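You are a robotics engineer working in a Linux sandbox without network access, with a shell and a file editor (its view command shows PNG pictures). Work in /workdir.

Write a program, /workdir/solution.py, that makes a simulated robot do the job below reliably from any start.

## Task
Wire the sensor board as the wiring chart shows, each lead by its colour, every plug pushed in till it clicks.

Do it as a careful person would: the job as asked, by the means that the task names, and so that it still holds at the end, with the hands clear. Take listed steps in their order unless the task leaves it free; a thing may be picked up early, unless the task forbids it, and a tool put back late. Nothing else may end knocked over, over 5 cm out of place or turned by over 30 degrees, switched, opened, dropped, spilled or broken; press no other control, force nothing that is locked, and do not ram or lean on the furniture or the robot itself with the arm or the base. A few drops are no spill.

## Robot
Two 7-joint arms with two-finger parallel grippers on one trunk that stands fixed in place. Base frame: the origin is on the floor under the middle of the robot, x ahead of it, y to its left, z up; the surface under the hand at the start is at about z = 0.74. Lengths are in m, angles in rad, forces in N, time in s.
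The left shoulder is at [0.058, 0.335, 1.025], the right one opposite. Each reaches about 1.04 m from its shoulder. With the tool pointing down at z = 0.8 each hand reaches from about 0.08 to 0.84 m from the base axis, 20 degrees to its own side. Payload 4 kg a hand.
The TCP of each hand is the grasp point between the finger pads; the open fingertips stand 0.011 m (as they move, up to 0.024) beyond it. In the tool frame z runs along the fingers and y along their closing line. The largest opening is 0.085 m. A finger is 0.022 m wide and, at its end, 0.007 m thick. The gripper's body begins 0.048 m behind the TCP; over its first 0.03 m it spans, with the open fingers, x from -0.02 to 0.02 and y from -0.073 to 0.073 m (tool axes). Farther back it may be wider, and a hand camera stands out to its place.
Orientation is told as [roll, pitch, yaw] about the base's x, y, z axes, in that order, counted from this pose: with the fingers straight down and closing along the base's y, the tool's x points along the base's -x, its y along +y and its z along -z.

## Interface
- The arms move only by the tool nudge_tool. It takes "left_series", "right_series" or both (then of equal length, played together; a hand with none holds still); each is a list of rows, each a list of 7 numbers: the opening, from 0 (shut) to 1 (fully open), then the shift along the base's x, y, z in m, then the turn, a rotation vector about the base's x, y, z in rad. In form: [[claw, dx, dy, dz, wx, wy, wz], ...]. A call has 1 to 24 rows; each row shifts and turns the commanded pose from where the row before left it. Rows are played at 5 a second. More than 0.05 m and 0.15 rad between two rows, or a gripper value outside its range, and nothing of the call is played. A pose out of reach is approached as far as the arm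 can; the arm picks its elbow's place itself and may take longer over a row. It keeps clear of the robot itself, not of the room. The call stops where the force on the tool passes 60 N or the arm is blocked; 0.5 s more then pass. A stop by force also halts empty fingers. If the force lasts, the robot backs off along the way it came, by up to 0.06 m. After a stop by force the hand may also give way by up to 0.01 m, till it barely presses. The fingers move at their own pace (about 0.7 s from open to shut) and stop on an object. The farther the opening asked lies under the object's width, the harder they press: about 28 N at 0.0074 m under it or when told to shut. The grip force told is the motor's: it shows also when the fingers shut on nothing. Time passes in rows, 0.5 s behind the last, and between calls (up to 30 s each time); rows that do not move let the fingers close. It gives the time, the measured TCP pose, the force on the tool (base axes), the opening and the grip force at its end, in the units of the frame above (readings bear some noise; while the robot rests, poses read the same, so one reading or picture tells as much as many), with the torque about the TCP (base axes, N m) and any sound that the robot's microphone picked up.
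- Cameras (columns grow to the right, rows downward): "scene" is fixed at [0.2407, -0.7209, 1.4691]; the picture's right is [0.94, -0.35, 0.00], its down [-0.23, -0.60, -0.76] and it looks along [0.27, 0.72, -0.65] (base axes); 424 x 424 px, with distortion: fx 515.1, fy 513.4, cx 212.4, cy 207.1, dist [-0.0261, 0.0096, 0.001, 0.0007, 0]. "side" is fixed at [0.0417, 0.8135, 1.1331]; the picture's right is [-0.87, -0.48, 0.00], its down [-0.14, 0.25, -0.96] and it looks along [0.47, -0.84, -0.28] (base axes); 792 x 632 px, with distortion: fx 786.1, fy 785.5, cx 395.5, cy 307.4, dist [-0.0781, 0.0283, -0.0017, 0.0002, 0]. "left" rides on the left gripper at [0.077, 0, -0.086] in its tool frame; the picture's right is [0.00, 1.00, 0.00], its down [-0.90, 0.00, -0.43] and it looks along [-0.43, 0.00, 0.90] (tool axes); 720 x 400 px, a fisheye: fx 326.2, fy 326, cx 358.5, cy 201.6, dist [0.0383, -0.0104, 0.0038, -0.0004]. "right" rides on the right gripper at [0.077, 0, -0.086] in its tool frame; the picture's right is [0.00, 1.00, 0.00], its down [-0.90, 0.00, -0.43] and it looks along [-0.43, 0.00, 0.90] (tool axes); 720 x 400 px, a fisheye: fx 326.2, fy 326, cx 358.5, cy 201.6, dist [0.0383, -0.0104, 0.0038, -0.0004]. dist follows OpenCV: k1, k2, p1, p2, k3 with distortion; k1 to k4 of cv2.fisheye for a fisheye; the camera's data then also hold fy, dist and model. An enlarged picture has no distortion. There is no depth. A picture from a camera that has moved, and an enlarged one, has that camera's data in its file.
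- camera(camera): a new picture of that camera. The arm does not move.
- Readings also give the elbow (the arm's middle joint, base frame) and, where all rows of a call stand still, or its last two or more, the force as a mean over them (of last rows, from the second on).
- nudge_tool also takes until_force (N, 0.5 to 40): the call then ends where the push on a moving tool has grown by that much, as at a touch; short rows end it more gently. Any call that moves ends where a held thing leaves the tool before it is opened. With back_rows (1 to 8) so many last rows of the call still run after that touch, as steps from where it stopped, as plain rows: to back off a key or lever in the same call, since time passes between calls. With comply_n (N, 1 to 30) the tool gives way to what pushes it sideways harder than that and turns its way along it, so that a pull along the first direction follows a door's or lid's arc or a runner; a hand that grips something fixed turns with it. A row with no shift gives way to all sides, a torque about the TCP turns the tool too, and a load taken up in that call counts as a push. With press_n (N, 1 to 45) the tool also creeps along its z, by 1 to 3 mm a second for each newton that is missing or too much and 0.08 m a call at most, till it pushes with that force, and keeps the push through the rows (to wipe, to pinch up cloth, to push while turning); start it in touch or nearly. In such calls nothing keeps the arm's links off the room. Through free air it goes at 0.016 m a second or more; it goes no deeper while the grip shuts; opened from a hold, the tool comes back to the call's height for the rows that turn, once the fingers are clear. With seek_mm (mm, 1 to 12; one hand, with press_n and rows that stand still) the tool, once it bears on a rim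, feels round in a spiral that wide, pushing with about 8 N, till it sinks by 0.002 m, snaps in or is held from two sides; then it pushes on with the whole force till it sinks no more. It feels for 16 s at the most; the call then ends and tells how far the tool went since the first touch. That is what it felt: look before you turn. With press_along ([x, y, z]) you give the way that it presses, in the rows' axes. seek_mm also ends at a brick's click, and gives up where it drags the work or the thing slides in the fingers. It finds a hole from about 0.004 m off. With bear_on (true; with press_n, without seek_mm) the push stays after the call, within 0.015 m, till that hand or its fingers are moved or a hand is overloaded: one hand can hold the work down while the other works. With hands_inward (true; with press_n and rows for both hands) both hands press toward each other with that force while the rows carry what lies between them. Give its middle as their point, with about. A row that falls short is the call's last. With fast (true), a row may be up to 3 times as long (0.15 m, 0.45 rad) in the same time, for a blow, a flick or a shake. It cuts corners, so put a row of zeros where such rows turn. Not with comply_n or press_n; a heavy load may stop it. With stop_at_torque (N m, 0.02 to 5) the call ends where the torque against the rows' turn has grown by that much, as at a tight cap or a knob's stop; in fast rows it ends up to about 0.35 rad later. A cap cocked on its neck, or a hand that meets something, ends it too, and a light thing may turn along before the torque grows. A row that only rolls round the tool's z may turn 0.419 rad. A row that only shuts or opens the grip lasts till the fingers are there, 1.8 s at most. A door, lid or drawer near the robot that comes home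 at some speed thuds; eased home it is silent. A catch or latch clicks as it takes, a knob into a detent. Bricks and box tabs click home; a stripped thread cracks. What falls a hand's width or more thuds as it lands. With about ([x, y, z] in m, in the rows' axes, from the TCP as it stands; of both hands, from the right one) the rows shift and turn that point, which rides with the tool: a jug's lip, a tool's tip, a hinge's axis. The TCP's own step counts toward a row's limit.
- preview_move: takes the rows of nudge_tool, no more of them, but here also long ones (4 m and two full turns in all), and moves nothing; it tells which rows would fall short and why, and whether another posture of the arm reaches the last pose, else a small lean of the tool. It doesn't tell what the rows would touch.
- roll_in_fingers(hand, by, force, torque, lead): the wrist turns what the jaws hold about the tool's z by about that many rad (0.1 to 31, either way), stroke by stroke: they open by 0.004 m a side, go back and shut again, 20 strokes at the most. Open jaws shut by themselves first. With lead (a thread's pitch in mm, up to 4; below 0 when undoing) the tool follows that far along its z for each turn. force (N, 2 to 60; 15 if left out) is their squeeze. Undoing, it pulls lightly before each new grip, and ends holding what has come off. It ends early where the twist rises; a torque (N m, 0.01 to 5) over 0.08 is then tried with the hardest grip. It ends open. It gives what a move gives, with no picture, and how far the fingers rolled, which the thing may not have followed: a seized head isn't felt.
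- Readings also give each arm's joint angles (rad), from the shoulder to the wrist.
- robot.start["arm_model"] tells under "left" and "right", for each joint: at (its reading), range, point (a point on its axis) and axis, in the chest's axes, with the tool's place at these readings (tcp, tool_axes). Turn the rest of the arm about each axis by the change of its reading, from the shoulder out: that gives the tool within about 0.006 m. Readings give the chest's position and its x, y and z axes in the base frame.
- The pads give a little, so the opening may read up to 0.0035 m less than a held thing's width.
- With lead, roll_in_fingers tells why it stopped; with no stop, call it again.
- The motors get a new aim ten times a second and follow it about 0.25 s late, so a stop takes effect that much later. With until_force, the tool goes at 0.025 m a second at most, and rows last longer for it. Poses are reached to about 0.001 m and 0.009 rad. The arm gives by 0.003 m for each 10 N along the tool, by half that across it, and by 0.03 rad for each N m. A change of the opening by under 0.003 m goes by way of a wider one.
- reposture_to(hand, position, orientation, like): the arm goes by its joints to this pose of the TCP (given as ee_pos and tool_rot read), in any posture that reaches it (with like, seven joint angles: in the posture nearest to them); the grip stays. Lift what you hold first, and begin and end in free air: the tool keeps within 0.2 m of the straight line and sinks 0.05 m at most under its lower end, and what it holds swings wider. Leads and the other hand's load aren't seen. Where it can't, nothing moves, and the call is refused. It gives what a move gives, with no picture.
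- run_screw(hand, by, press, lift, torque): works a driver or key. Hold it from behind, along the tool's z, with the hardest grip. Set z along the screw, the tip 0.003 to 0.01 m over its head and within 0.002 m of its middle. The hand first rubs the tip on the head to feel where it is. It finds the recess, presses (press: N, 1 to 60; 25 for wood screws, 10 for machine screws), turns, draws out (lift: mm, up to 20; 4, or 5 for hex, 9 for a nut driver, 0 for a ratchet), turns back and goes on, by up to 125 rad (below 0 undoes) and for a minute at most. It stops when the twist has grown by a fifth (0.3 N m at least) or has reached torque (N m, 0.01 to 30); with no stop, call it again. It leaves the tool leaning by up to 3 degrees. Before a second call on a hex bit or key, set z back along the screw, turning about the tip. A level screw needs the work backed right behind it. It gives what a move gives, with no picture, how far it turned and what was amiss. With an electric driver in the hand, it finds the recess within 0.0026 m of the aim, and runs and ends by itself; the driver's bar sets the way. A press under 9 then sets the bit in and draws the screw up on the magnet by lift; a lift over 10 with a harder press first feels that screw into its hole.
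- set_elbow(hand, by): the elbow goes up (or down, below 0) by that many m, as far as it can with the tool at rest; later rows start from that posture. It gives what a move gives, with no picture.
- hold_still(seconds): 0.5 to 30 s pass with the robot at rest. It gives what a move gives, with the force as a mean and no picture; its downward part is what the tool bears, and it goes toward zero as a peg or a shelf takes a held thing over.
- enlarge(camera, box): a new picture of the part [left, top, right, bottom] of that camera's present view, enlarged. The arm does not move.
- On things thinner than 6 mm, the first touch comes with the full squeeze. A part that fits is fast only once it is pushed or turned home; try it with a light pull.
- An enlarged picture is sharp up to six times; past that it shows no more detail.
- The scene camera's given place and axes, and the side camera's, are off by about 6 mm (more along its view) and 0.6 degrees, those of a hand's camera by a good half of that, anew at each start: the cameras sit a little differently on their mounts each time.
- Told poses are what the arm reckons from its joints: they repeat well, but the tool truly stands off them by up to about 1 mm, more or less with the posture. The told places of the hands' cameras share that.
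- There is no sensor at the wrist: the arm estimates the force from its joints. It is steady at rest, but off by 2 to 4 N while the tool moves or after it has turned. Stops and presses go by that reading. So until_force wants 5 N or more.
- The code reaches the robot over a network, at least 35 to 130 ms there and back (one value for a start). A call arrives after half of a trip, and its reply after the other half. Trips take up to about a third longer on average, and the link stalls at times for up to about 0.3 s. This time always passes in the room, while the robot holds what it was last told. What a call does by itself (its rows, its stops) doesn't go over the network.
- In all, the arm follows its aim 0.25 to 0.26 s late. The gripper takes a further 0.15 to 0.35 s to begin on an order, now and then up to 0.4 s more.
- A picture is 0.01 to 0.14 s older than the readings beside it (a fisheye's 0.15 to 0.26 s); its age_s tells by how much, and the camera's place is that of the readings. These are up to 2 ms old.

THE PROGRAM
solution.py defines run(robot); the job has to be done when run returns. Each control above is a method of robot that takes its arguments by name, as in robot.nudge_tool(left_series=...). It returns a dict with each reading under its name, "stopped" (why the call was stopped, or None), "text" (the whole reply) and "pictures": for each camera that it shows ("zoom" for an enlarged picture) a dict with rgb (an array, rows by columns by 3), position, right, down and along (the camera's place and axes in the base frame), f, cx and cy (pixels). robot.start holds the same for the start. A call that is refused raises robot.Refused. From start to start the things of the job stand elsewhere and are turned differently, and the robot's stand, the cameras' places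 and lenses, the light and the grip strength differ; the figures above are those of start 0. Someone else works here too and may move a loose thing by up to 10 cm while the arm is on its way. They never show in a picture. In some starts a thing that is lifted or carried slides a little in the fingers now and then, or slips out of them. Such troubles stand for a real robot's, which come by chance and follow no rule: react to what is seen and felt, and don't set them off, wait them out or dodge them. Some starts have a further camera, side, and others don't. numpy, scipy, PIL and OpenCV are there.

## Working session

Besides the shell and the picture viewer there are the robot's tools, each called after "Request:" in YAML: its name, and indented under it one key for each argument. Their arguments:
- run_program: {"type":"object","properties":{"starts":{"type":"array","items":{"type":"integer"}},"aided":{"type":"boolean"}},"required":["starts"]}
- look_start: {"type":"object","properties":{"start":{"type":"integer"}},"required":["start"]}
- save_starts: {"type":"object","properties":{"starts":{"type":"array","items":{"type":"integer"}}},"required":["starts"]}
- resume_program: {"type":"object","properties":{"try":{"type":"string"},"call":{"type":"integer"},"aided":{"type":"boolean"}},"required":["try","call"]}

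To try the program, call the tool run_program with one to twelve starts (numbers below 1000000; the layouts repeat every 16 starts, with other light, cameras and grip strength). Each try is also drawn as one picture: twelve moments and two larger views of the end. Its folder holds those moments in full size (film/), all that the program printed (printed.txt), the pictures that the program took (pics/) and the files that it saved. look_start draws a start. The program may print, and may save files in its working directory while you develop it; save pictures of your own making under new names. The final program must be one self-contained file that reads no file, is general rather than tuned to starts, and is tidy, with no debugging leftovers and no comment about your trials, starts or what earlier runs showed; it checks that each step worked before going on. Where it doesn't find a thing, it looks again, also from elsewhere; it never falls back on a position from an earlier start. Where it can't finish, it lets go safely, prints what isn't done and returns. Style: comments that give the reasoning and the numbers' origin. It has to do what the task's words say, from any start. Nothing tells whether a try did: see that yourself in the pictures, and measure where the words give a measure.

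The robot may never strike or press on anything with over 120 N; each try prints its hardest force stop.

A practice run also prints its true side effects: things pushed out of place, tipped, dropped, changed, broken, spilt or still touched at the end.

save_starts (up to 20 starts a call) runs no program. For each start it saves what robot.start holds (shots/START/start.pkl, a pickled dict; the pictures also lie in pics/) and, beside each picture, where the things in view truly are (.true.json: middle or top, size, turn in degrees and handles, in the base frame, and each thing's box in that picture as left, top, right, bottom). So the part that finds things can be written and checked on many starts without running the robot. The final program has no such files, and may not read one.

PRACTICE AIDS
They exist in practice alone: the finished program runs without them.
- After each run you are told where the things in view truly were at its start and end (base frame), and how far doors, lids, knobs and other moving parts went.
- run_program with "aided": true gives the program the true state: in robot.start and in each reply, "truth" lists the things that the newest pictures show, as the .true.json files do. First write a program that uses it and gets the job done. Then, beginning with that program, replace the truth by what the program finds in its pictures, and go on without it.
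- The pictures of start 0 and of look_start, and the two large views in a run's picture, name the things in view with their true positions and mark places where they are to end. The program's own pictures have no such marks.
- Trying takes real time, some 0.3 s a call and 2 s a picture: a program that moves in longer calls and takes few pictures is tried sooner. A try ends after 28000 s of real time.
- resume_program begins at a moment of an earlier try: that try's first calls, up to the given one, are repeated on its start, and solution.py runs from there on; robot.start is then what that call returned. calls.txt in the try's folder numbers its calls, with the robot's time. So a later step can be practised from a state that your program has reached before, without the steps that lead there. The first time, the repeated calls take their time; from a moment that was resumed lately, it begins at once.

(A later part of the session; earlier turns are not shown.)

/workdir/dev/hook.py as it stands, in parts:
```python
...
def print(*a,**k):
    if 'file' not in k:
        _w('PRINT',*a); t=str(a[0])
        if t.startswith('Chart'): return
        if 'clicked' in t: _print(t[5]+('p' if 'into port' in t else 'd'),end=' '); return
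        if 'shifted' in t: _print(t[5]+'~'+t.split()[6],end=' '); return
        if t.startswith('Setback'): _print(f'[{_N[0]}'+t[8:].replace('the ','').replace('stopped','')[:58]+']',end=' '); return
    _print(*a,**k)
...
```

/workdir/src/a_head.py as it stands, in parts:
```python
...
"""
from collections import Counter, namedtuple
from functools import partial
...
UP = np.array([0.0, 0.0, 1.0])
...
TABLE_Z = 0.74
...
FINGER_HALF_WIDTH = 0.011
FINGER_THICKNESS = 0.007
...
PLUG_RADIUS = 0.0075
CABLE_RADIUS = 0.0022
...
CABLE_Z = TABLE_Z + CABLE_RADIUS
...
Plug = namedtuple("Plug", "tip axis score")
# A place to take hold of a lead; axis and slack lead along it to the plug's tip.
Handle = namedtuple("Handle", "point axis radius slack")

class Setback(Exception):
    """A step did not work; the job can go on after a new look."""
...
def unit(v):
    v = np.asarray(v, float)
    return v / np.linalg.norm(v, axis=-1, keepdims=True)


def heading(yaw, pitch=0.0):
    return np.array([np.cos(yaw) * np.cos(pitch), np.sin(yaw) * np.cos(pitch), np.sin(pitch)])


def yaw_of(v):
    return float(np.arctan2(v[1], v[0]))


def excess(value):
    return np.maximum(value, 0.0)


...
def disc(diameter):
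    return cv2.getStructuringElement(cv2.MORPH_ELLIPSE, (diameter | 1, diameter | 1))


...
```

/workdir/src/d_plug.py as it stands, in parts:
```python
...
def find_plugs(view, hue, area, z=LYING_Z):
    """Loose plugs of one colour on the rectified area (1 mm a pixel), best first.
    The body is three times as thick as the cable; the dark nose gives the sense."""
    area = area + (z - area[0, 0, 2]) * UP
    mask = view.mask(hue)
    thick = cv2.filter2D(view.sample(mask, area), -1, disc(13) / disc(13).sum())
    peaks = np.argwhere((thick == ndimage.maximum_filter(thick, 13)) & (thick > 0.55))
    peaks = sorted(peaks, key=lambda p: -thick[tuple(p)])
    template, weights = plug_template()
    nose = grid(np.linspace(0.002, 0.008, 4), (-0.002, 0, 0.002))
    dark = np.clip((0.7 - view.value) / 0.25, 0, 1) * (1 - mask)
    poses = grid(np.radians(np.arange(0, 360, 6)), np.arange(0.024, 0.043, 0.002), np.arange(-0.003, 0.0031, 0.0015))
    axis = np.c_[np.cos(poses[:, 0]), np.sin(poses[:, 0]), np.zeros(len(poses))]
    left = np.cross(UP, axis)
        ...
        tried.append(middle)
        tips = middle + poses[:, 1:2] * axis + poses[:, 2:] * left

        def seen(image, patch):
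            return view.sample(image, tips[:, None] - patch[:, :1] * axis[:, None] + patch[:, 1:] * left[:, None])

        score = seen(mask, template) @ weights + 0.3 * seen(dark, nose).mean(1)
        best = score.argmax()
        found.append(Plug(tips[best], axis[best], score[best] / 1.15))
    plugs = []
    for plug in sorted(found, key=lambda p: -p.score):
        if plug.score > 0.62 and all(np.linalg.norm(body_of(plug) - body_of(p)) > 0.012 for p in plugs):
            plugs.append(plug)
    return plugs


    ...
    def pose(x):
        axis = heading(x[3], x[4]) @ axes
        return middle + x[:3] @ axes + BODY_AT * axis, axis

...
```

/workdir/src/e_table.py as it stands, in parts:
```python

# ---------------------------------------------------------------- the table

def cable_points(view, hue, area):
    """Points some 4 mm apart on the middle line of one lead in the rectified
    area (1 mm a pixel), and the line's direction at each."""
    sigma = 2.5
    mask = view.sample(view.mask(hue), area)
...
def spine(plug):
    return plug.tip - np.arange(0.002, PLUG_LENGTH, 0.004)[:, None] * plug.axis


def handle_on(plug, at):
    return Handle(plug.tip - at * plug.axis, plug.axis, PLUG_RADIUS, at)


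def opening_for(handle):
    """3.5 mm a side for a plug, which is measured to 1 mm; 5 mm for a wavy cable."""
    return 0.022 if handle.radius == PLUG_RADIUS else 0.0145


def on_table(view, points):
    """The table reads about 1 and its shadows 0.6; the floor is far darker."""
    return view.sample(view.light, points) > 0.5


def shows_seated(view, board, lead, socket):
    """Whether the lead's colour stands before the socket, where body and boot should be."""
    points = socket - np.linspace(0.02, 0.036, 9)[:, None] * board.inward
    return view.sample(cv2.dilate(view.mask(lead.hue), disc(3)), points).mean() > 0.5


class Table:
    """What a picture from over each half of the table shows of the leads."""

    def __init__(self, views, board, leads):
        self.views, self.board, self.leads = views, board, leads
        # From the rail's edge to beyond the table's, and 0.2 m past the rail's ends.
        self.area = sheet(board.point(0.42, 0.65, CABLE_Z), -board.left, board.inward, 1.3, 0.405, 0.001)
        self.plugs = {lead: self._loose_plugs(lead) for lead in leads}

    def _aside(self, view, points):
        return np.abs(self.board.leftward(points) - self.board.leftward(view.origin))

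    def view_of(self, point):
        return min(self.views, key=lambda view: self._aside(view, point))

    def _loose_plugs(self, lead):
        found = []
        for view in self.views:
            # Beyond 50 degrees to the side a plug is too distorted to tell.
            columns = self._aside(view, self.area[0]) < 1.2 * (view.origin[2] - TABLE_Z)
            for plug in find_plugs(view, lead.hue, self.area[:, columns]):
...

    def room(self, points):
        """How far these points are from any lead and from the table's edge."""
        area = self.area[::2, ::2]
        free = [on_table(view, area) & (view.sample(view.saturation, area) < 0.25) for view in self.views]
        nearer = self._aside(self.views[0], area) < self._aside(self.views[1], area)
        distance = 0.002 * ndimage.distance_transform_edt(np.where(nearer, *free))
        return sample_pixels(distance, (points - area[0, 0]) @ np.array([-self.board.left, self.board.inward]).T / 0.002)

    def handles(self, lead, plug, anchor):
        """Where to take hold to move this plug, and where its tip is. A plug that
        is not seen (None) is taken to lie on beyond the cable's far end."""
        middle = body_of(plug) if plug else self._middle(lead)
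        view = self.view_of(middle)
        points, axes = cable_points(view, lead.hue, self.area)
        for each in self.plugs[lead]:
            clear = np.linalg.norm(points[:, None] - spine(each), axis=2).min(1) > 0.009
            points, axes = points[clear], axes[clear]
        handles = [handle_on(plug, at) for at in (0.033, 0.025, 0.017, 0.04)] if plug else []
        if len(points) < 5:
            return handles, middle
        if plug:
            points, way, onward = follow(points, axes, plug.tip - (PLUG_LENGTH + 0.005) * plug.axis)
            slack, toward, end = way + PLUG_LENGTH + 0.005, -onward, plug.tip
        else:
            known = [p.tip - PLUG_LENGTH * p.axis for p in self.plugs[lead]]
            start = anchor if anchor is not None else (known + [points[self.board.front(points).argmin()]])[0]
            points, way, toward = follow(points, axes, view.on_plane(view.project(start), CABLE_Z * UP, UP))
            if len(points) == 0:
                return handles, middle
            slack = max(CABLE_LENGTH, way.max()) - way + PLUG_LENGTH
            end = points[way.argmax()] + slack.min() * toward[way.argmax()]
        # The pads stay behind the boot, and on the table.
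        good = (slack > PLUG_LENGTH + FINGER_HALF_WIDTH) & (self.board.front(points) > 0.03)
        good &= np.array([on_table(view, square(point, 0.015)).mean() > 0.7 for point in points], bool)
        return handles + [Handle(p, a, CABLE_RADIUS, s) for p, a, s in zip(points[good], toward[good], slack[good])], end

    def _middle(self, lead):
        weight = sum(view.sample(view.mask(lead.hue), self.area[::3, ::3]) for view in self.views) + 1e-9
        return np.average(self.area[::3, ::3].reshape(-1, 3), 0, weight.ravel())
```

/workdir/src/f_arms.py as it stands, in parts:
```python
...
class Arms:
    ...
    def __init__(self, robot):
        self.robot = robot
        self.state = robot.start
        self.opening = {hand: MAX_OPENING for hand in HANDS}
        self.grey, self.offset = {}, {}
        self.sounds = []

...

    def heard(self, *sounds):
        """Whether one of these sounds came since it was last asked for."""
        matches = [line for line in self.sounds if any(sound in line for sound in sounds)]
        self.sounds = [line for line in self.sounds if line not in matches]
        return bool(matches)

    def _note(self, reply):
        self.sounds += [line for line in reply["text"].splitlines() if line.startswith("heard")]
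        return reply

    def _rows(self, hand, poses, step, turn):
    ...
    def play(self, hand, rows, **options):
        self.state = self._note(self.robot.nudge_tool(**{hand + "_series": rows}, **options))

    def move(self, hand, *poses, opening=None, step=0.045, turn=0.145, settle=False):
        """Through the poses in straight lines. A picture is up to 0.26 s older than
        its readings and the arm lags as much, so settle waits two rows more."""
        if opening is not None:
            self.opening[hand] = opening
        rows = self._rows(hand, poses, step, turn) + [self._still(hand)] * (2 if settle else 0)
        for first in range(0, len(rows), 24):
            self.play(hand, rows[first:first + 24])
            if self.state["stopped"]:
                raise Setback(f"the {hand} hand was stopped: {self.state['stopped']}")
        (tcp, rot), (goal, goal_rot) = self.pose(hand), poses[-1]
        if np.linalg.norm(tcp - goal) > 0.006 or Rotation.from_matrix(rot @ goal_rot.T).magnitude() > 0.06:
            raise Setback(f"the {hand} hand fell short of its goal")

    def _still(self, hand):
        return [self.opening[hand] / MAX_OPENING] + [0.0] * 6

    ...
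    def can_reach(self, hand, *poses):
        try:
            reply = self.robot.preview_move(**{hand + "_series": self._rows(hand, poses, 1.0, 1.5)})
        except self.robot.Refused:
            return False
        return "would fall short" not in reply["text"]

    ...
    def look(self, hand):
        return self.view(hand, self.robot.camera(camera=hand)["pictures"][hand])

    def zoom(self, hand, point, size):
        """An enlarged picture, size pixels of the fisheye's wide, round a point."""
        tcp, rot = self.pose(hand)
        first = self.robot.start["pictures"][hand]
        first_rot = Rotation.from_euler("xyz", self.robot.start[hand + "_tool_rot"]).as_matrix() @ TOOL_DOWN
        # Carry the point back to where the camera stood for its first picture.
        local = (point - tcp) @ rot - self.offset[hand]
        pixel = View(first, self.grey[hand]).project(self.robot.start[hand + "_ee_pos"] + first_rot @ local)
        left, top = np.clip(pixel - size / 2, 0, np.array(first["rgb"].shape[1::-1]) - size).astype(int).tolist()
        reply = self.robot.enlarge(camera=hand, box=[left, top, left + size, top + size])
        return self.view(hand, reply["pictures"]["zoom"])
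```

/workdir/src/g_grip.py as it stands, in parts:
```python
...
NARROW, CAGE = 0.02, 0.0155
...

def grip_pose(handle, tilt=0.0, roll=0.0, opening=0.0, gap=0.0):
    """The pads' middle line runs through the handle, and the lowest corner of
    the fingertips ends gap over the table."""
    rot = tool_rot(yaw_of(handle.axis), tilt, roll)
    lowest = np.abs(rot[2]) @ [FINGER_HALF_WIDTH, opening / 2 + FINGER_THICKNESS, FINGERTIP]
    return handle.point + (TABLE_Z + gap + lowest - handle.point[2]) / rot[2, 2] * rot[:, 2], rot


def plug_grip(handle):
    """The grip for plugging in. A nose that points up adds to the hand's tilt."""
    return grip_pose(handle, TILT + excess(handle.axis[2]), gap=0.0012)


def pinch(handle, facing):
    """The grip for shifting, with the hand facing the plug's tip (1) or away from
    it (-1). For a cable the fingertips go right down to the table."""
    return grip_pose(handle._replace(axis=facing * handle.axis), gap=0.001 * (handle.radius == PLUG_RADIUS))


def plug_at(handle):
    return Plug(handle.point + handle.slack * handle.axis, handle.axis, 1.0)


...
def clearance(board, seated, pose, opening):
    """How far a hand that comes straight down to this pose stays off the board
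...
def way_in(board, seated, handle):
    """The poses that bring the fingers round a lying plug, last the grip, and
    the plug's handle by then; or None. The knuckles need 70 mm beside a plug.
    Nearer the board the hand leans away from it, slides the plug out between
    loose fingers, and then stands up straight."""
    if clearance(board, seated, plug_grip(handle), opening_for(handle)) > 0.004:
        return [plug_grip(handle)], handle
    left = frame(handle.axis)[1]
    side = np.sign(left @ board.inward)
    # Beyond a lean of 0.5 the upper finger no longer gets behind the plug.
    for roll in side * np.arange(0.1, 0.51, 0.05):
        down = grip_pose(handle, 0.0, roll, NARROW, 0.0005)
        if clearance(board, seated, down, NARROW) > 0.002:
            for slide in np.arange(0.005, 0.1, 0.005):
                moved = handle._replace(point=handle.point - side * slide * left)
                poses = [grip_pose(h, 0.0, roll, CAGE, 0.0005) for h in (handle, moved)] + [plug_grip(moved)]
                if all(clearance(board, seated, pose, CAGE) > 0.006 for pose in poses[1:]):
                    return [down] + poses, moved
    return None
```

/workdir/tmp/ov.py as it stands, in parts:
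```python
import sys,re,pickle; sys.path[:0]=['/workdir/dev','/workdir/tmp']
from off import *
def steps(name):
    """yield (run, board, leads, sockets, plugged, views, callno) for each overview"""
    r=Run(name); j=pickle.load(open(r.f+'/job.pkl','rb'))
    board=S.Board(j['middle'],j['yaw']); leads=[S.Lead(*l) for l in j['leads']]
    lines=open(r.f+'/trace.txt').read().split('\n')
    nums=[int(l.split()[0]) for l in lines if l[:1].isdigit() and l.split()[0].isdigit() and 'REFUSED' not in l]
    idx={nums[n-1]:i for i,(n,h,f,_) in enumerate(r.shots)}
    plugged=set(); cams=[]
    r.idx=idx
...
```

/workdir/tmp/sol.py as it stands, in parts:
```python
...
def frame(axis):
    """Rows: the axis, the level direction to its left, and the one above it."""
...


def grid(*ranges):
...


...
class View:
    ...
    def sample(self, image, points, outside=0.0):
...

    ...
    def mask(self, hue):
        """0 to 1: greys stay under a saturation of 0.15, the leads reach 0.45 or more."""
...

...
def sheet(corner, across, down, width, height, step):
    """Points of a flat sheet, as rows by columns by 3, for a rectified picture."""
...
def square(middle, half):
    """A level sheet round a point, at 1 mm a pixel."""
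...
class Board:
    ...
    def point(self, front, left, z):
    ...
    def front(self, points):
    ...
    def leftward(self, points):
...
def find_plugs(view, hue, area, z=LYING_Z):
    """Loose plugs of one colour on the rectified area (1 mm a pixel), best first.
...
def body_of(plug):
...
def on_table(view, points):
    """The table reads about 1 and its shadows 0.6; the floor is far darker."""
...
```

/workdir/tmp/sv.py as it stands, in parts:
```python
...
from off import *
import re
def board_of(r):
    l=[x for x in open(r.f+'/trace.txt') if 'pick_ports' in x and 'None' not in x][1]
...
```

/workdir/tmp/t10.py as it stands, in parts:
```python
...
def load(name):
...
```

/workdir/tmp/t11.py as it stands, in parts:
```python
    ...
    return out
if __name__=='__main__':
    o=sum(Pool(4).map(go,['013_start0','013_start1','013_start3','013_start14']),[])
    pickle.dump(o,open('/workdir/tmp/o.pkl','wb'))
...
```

View /workdir/tmp/m.png

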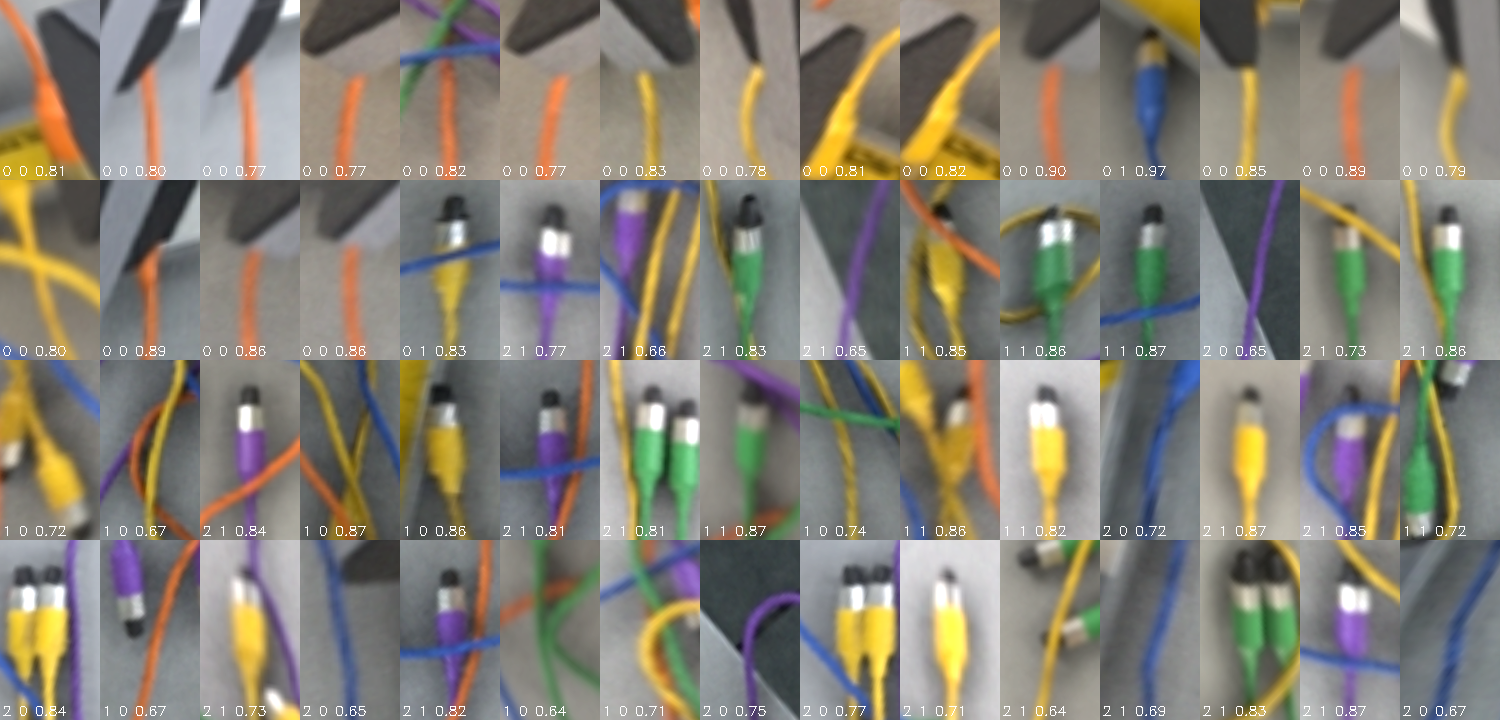

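```bash
cd /workdir/tmp && cat > t13.py <<'E'
from ov import *
from multiprocessing import Pool
def go(name):
    out=[]
    for k,(r,board,leads,sockets,plugged,views,n) in enumerate(steps(name)):
        if k%4!=1: continue
        vs=views(); area=S.sheet(board.point(0.42,0.65,S.CABLE_Z),-board.left,board.inward,1.3,0.405,0.001)
        for lead in leads:
            free=sum(s not in plugged for s in lead.sockets)
            for vi,v in enumerate(vs):
                cols=np.abs(board.leftward(area[0])-board.leftward(v.origin))<1.2*(v.origin[2]-.74)
                tint=v.tint(lead.hue)
                for p in S.find_plugs(v,lead.hue,area[:,cols]):
                    if S.on_table(v,S.square(S.body_of(p),.025)).mean()<.4: continue
                    ax=S.frame(p.axis)
                    body=v.sample(tint,S.sheet(p.tip-.026*ax[0]+.012*ax[1],-ax[1],-ax[0],.0245,.016,.001))
                    width=np.median((body>0.5*body.max()).sum(1))
                    nose=v.sample(v.value,p.tip-S.grid(np.linspace(.002,.008,4),(-.002,0,.002))@ax[:2]).mean()
                    col=v.sample(v.saturation,p.tip-S.grid(np.linspace(.012,.018,3),(-.004,0,.004))@ax[:2]).mean()
                    sh=S.sheet(p.tip+.012*ax[0]+.025*ax[1],-ax[1],-ax[0],.05,.09,.0007)
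                    im=np.dstack([v.sample(v.picture['rgb'][...,k],sh) for k in (2,1,0)]).astype(np.uint8).copy()
                    out.append((name,n,lead.name[-1],free,p.score,width,nose,col,round(board.front(S.body_of(p))*1000),round(board.leftward(S.body_of(p))*1000),vi,im))
    return out
if __name__=='__main__':
    o=sum(Pool(2).map(go,['013_start0','013_start1','013_start3','013_start14']),[])
    pickle.dump(o,open('/workdir/tmp/o2.pkl','wb'))
    b=np.arange(4,22)
    print(b); print(np.histogram([x[5] for x in o if x[3]==0],b)[0]); print(np.histogram([x[5] for x in o if x[3]>0],b)[0])
    seen=set(); t=[]
    for x in sorted(o,key=lambda x:x[5]):
        k=(x[0],x[2],x[8]//20,x[9]//20,x[10])
        if 9<x[5] and (x[5]<13 or x[4]<.8 or x[3]==0) and k not in seen:
            seen.add(k); im=cv2.convertScaleAbs(x[-1],alpha=1.3); cv2.putText(im,f'{x[5]:.0f} {x[4]:.2f}'.replace('0.','.'),(2,112),0,.4,(255,255,255),1); cv2.putText(im,f'{x[6]:.2f} {x[7]:.2f}'.replace('0.','.'),(2,125),0,.4,(255,255,255),1); t.append(im)
    while len(t)%20: t.append(0*t[0])
    cv2.imwrite('m.png',np.vstack([np.hstack(t[i:i+20]) for i in range(0,len(t),20)]))
E
python3 t13.py
```

```text
[ 4  5  6  7  8  9 10 11 12 13 14 15 16 17 18 19 20 21]
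[ 0  1 10 23 21 40 28  4 17  7 10  2  7  3  6  2  3]
[ 0  0  6 10 21 14  9  3  8  5 22 81 47 44 16  9 19]
```

View /workdir/tmp/m.png

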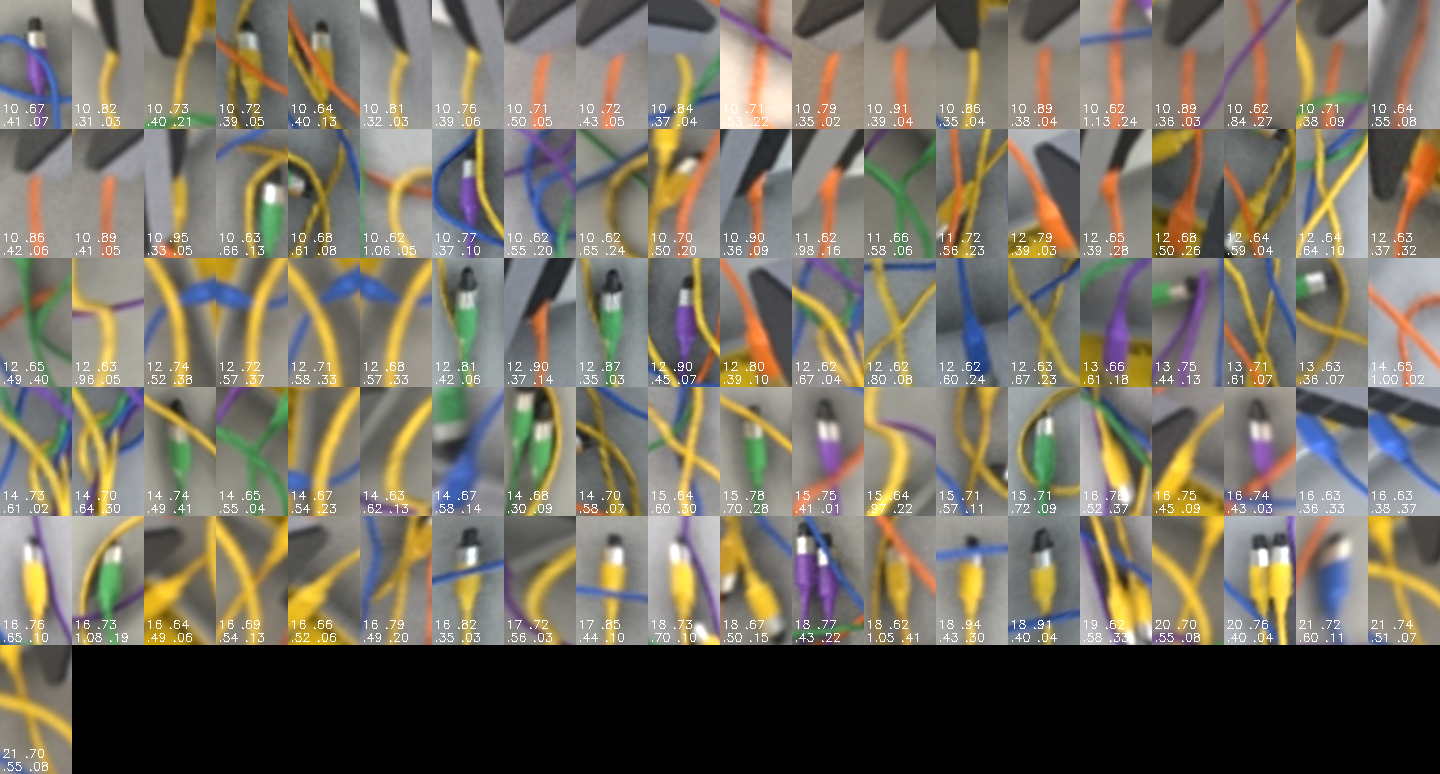

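```bash
cd /workdir && python3 - <<'E'
import re
def sub(path, old, new, count=1):
    s=open(path).read(); assert s.count(old)>=1, (path, old[:60]); open(path,'w').write(s.replace(old,new,count))

sub('src/a_head.py','''# A place to take hold of a lead; axis and slack lead along it to the plug's tip.
Handle = namedtuple("Handle", "point axis radius slack")''','''# A place to take hold of a lead; axis and slack lead along it to the plug's tip,
# and gap is how high over the table the fingertips stay.
Handle = namedtuple("Handle", "point axis radius slack gap")''')

sub('src/d_plug.py','''        found.append(Plug(tips[best], axis[best], score[best] / 1.15))
''','''        # Blur lets a cable that ends behind something pass for a plug. Measured at
        # half its colour's strength it is under 11 mm wide, a plug 14 mm or more.
        body = view.sample(tint, sheet(tips[best] - 0.026 * axis[best] + 0.012 * left[best], -left[best], -axis[best], 0.024, 0.016, 0.001))
        thin = excess(13 - np.median(np.sum(body > body.max() / 2, 1)))
        found.append(Plug(tips[best], axis[best], score[best] / 1.15 - 0.06 * thin))
''')
sub('src/d_plug.py','''    mask = view.mask(hue)
    thick =''','''    mask, tint = view.mask(hue), view.tint(hue)
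    thick =''')
sub('src/d_plug.py','plug.score > 0.62 and','plug.score > 0.58 and')

s=open('src/e_table.py').read()
a=s.index('def handle_on'); b=s.index('    def room(')
s=s[:a]+'''def handle_on(plug, at):
    return Handle(plug.tip - at * plug.axis, plug.axis, PLUG_RADIUS, at, LOW_GAP)


def opening_for(handle):
    """3.5 mm a side for a plug, which is measured to 1 mm; 5 mm for a wavy cable."""
    return 0.022 if handle.radius == PLUG_RADIUS else 0.0145


def on_table(view, points):
    """The table reads about 1 and its shadows 0.6; the floor is far darker."""
    return view.sample(view.light, points) > 0.5


def off_sight_line(view, through, point):
    """How far the camera's line of sight through one point passes from another."""
    return np.linalg.norm(np.cross(point - view.origin, unit(through - view.origin)))


class Table:
    """What a picture from over each half of the table shows of the leads. seated
    gives each lead's sockets that hold a plug; phantoms are (lead, place) where a
    close look has found none."""

    def __init__(self, views, board, seated, phantoms):
        self.views, self.board, self.leads = views, board, list(seated)
        # From the rail's edge to beyond the table's, and 0.2 m past the rail's ends.
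        self.area = sheet(board.point(0.42, 0.65, CABLE_Z), -board.left, board.inward, 1.3, 0.405, 0.001)
        self.plugs = {lead: self._loose_plugs(lead, sockets, [place for each, place in phantoms if each is lead])
                      for lead, sockets in seated.items()}

    def _aside(self, view, points):
        return np.abs(self.board.leftward(points) - self.board.leftward(view.origin))

    def view_of(self, point):
        return min(self.views, key=lambda view: self._aside(view, point))

    def _sightings(self, view, lead, sockets):
        # Beyond 50 degrees to the side a plug is too distorted to tell.
        columns = self._aside(view, self.area[0]) < 1.2 * (view.origin[2] - TABLE_Z)
        for plug in find_plugs(view, lead.hue, self.area[:, columns]):
            seated = any(off_sight_line(view, body_of(plug), socket - 0.025 * self.board.inward) < 0.015 for socket in sockets)
            # One that hangs over the edge has the floor round it.
            if not seated and on_table(view, square(body_of(plug), 0.025)).mean() > 0.4:
                yield plug

    def _loose_plugs(self, lead, sockets, phantoms):
        """Crossings of a cable score up to 0.76, half covered plugs from 0.64. What
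        stands in the air shifts between the two views, so agreement counts."""
        missing = len(lead.sockets) - len(sockets)
        sightings = [list(self._sightings(view, lead, sockets)) if missing else [] for view in self.views]
        rated = []
        for view, plugs, others in zip(self.views, sightings, sightings[::-1]):
            for plug in plugs:
                agreed = any(np.linalg.norm(plug.tip - p.tip) < 0.012 and plug.axis @ p.axis > 0.9 for p in others)
                doubted = any(np.linalg.norm(body_of(plug) - place) < 0.015 for place in phantoms)
                score = plug.score + 0.15 * agreed - 0.2 * doubted
                if score > 0.72:
                    rated.append((score - 0.3 * self._aside(view, plug.tip), plug))
        kept = []
        for _, plug in sorted(rated, key=lambda pair: -pair[0]):
            if all(np.linalg.norm(body_of(plug) - body_of(p)) > 0.012 for p in kept):
                kept.append(plug)
        return kept[:missing]

    def _plug_beside(self, handle):
        axes, outer = frame(heading(yaw_of(handle.axis))), opening_for(handle) / 2 + FINGER_THICKNESS
        for plug in (p for plugs in self.plugs.values() for p in plugs):
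            if handle.radius == PLUG_RADIUS and np.linalg.norm(spine(plug) - handle.point, axis=1).min() < 0.01:
                continue
            # Up at another plug's height the finger is some 3 mm thicker.
            along, aside, _ = np.abs((spine(plug)[:-3] - handle.point) @ axes.T).T
            if np.any((along < FINGER_HALF_WIDTH + PLUG_RADIUS) & (aside < outer + 0.003 + PLUG_RADIUS)):
                return True
        return False

    def access(self, lead, handle, close=None):
        """The handle with the gap that the fingertips must keep, or None if they
        cannot take it; judged by the close view if there is one. They may stop
        over cables that lie beside a plug. But one that passes over it would be
        caught between the pads, and its own plug be pulled out."""
        views = [close] if close else self.views
        distance = min(np.linalg.norm(handle.point - view.origin) for view in views)
        others = [each for each in self.leads if each is not lead]

        def taken(leads, points):
            """Whether more of these points, 1 mm apart, show colour than grain and blur explain."""
            shown = np.zeros(len(points), bool)
            for each in leads:
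                shown |= np.all([view.sample(view.mask(each.hue), points, 1.0) > 0.5 for view in views], 0)
            return shown.sum() > 40 * distance

        axes, outer = frame(heading(yaw_of(handle.axis))), opening_for(handle) / 2 + FINGER_THICKNESS + 0.001
        reach = FINGER_HALF_WIDTH + 0.001
        local = grid(np.arange(-reach, reach, 0.001), np.arange(-outer, outer, 0.001))
        foot = np.r_[handle.point[:2], CABLE_Z] + local @ axes[:2]
        # The lead's own colour counts only where the handle itself cannot be what is seen.
        beside = [unit(np.cross(foot - view.origin, handle.axis)) @ (handle.point - view.origin) for view in views]
        apart = np.abs(beside).min(0) > max(handle.radius, 0.004) + 0.0015 + 0.005 * distance
        flanks = [taken([lead], foot[apart & (side * local[:, 1] > 0)]) for side in (1, -1)]
        if self._plug_beside(handle) or all(flanks):
            return None
        if handle.radius < PLUG_RADIUS:
            # Cables hang from the sockets or arch up, and the fingers would press them down.
            hanging = any(taken(others, foot + height * UP) for height in np.arange(0, 0.045, 0.008))
            return None if hanging or any(flanks) else handle
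        # The plug's top from its tip to the pads' end; nose and collar have no colour.
        local = grid(np.arange(0.002, handle.slack + reach, 0.001), np.arange(-0.004, 0.0045, 0.001))
        local = local[(local[:, 0] > 0.011) | (np.abs(local[:, 1]) < 0.0025)]
        top = plug_at(handle).tip + (local * [-1, 1]) @ frame(handle.axis)[:2] + 0.004 * UP
        if taken(others, top) or taken([lead], top[local[:, 0] < 0.017 - 0.01 * distance]):
            return None
        return handle._replace(gap=HIGH_GAP) if any(flanks) or taken(others, foot) else handle

'''+s[b:]
s=s.replace('''        good &= np.array([on_table(view, square(point, 0.015)).mean() > 0.7 for point in points], bool)
        return handles + [Handle(p, a, CABLE_RADIUS, s) for''','''        good &= np.array([on_table(view, square(point, 0.015)).mean() > 0.7 for point in points], bool)
        # A stretch that is in the air shows elsewhere in the other view.
        for each in self.views:
            good &= each.sample(cv2.dilate(each.mask(lead.hue), disc(5)), points, 1.0) > 0.2
        return handles + [Handle(p, a, CABLE_RADIUS, s, 0.0) for''')
s=s.replace('''# ---------------------------------------------------------------- the table
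''','''# ---------------------------------------------------------------- the table

# Gaps between fingertips and table: just clear of it, and just clear of a cable on it.
LOW_GAP, HIGH_GAP = 0.0012, 2 * CABLE_RADIUS + 0.0005

''')
open('src/e_table.py','w').write(s)

sub('src/g_grip.py','''def grip_pose(handle, tilt=0.0, roll=0.0, opening=0.0, gap=0.0):
    """The pads' middle line runs through the handle, and the lowest corner of
    the fingertips ends gap over the table."""''','''def grip_pose(handle, tilt=0.0, roll=0.0, opening=0.0):
    """The pads' middle line runs through the handle, and the lowest corner of
    the fingertips keeps its gap."""''')
sub('src/g_grip.py','(TABLE_Z + gap + lowest','(TABLE_Z + handle.gap + lowest')
sub('src/g_grip.py','excess(handle.axis[2]), gap=0.0012)','excess(handle.axis[2]))')
sub('src/g_grip.py','''    """The grip for shifting, with the hand facing the plug's tip (1) or away from
    it (-1). For a cable the fingertips go right down to the table."""
    return grip_pose(handle._replace(axis=facing * handle.axis), gap=0.001 * (handle.radius == PLUG_RADIUS))''','''    """The grip for shifting, with the hand facing the plug's tip (1) or away from it (-1)."""
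    return grip_pose(handle._replace(axis=facing * handle.axis))''')
sub('src/g_grip.py','''    # Beyond a lean of 0.5 the upper finger no longer gets behind the plug.
    for roll in side * np.arange(0.1, 0.51, 0.05):
        down = grip_pose(handle, 0.0, roll, NARROW, 0.0005)
        if clearance(board, seated, down, NARROW) > 0.002:''','''    for roll in side * np.arange(0.1, 0.4, 0.05):
        down = grip_pose(handle, 0.0, roll, NARROW)
        # The upper finger has to reach down to the plug's middle, or it rides over it.
        deep = handle.gap + abs(roll) * (CAGE + FINGER_THICKNESS) < PLUG_RADIUS + 0.0006
        if deep and clearance(board, seated, down, NARROW) > 0.002:''')
sub('src/g_grip.py','roll, CAGE, 0.0005)','roll, CAGE)')

sub('src/f_arms.py','''    def heard(self, *sounds):
        """Whether one of these sounds came since it was last asked for."""
        matches = [line for line in self.sounds if any(sound in line for sound in sounds)]
        self.sounds = [line for line in self.sounds if line not in matches]
        return bool(matches)

    def _note(self, reply):
        self.sounds += [line for line in reply["text"].splitlines() if line.startswith("heard")]
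        return reply
''','''    def heard(self, *sounds):
        """How often these sounds came since they were last asked for."""
        return sum(self.sounds.pop(sound, 0) for sound in sounds)

    def _note(self, reply):
        for line in reply["text"].splitlines():
            if line.startswith("heard"):
                self.sounds.update(re.findall("[a-z]+", line))
        return reply
''')
sub('src/f_arms.py','self.sounds = []','self.sounds = Counter()')
sub('src/a_head.py','from collections','import re\nfrom collections')
sub('src/f_arms.py','''        rows = self._rows(hand, poses, step, turn) + [self._still(hand)] * (2 if settle else 0)
        for first in range(0, len(rows), 24):
            self.play(hand, rows[first:first + 24])
            if self.state["stopped"]:
                raise Setback(f"the {hand} hand was stopped: {self.state['stopped']}")
        (tcp, rot), (goal, goal_rot) = self.pose(hand), poses[-1]
        if np.linalg.norm(tcp - goal) > 0.006 or Rotation.from_matrix(rot @ goal_rot.T).magnitude() > 0.06:
            raise Setback(f"the {hand} hand fell short of its goal")
''','''        goal, goal_rot = poses[-1]
        # Rows count from the commanded pose, which lies off the true one after a
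        # touch; a second go makes up for that.
        for way in (poses, poses[-1:]):
            rows = self._rows(hand, way, step, turn) + [self._still(hand)] * (2 if settle else 0)
            for first in range(0, len(rows), 24):
                self.play(hand, rows[first:first + 24])
                if self.state["stopped"]:
                    raise Setback(f"the {hand} hand was {self.state['stopped']}")
            tcp, rot = self.pose(hand)
            if np.linalg.norm(tcp - goal) < 0.006 and Rotation.from_matrix(rot @ goal_rot.T).magnitude() < 0.06:
                return
        raise Setback(f"the {hand} hand fell short of its goal")
''')
sub('src/f_arms.py','''        return self.view(hand, self.robot.camera(camera=hand)["pictures"][hand])''','''        return self.view(hand, self._note(self.robot.camera(camera=hand))["pictures"][hand])''')
sub('src/f_arms.py','''reply = self.robot.enlarge(camera=hand, box=[left, top, left + size, top + size])''','''reply = self._note(self.robot.enlarge(camera=hand, box=[left, top, left + size, top + size]))''')
sub('src/f_arms.py','''reply = self.robot.preview_move(**{hand + "_series": self._rows(hand, poses, 1.0, 1.5)})''','''reply = self._note(self.robot.preview_move(**{hand + "_series": self._rows(hand, poses, 1.0, 1.5)}))''')
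E
python3 - <<'E'
import pickle
L=pickle.load(open('/workdir/runs/013_start14/log.pkl','rb'))
for n,kw,r in L:
    if 'pop' in r.get('text','') : print(repr([l for l in r['text'].split('\n') if 'heard' in l]), list(r.keys()))
print([r['stopped'] for n,kw,r in L if r.get('stopped')][:2])
E
```

```text
['heard: pop'] ['stopped', 'text', 'time', 'left_ee_pos', 'left_tool_rot', 'left_ft_force', 'left_ft_torque', 'left_opening', 'left_finger_force', 'left_joint angles', 'left_elbow', 'right_ee_pos', 'right_tool_rot', 'right_ft_force', 'right_ft_torque', 'right_opening', 'right_finger_force', 'right_joint angles', 'right_elbow', "left joints allow a turn about the tool's z of", 'chest position', 'chest axes', 'heard', 'pictures']
["stopped in row 9 (right hand): the force on the tool changed by as much as was asked; the commanded pose now lies on the row's line, as far along as the tool got", "stopped in row 9 (right hand): the force on the tool changed by as much as was asked; the commanded pose now lies on the row's line, as far along as the tool got"]
```

```bash
cd /workdir && python3 - <<'E'
import pickle,glob
for f in glob.glob('/workdir/runs/0*/log.pkl'):
    L=pickle.load(open(f,'rb'))
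    s={(n,repr(r['heard'])) for n,kw,r in L if 'heard' in r}
    if s: print(f[14:28],s)
E
```

```text
013_start14/lo {('nudge_tool', "'pop'"), ('nudge_tool', "'snap'")}
008_start0/log {('nudge_tool', "'snap'"), ('nudge_tool', "'thud'")}
013_start3/log {('nudge_tool', "'pop'"), ('nudge_tool', "'snap'")}
013_start1/log {('nudge_tool', "'snap'")}
013_start0/log {('nudge_tool', "'snap'")}
```

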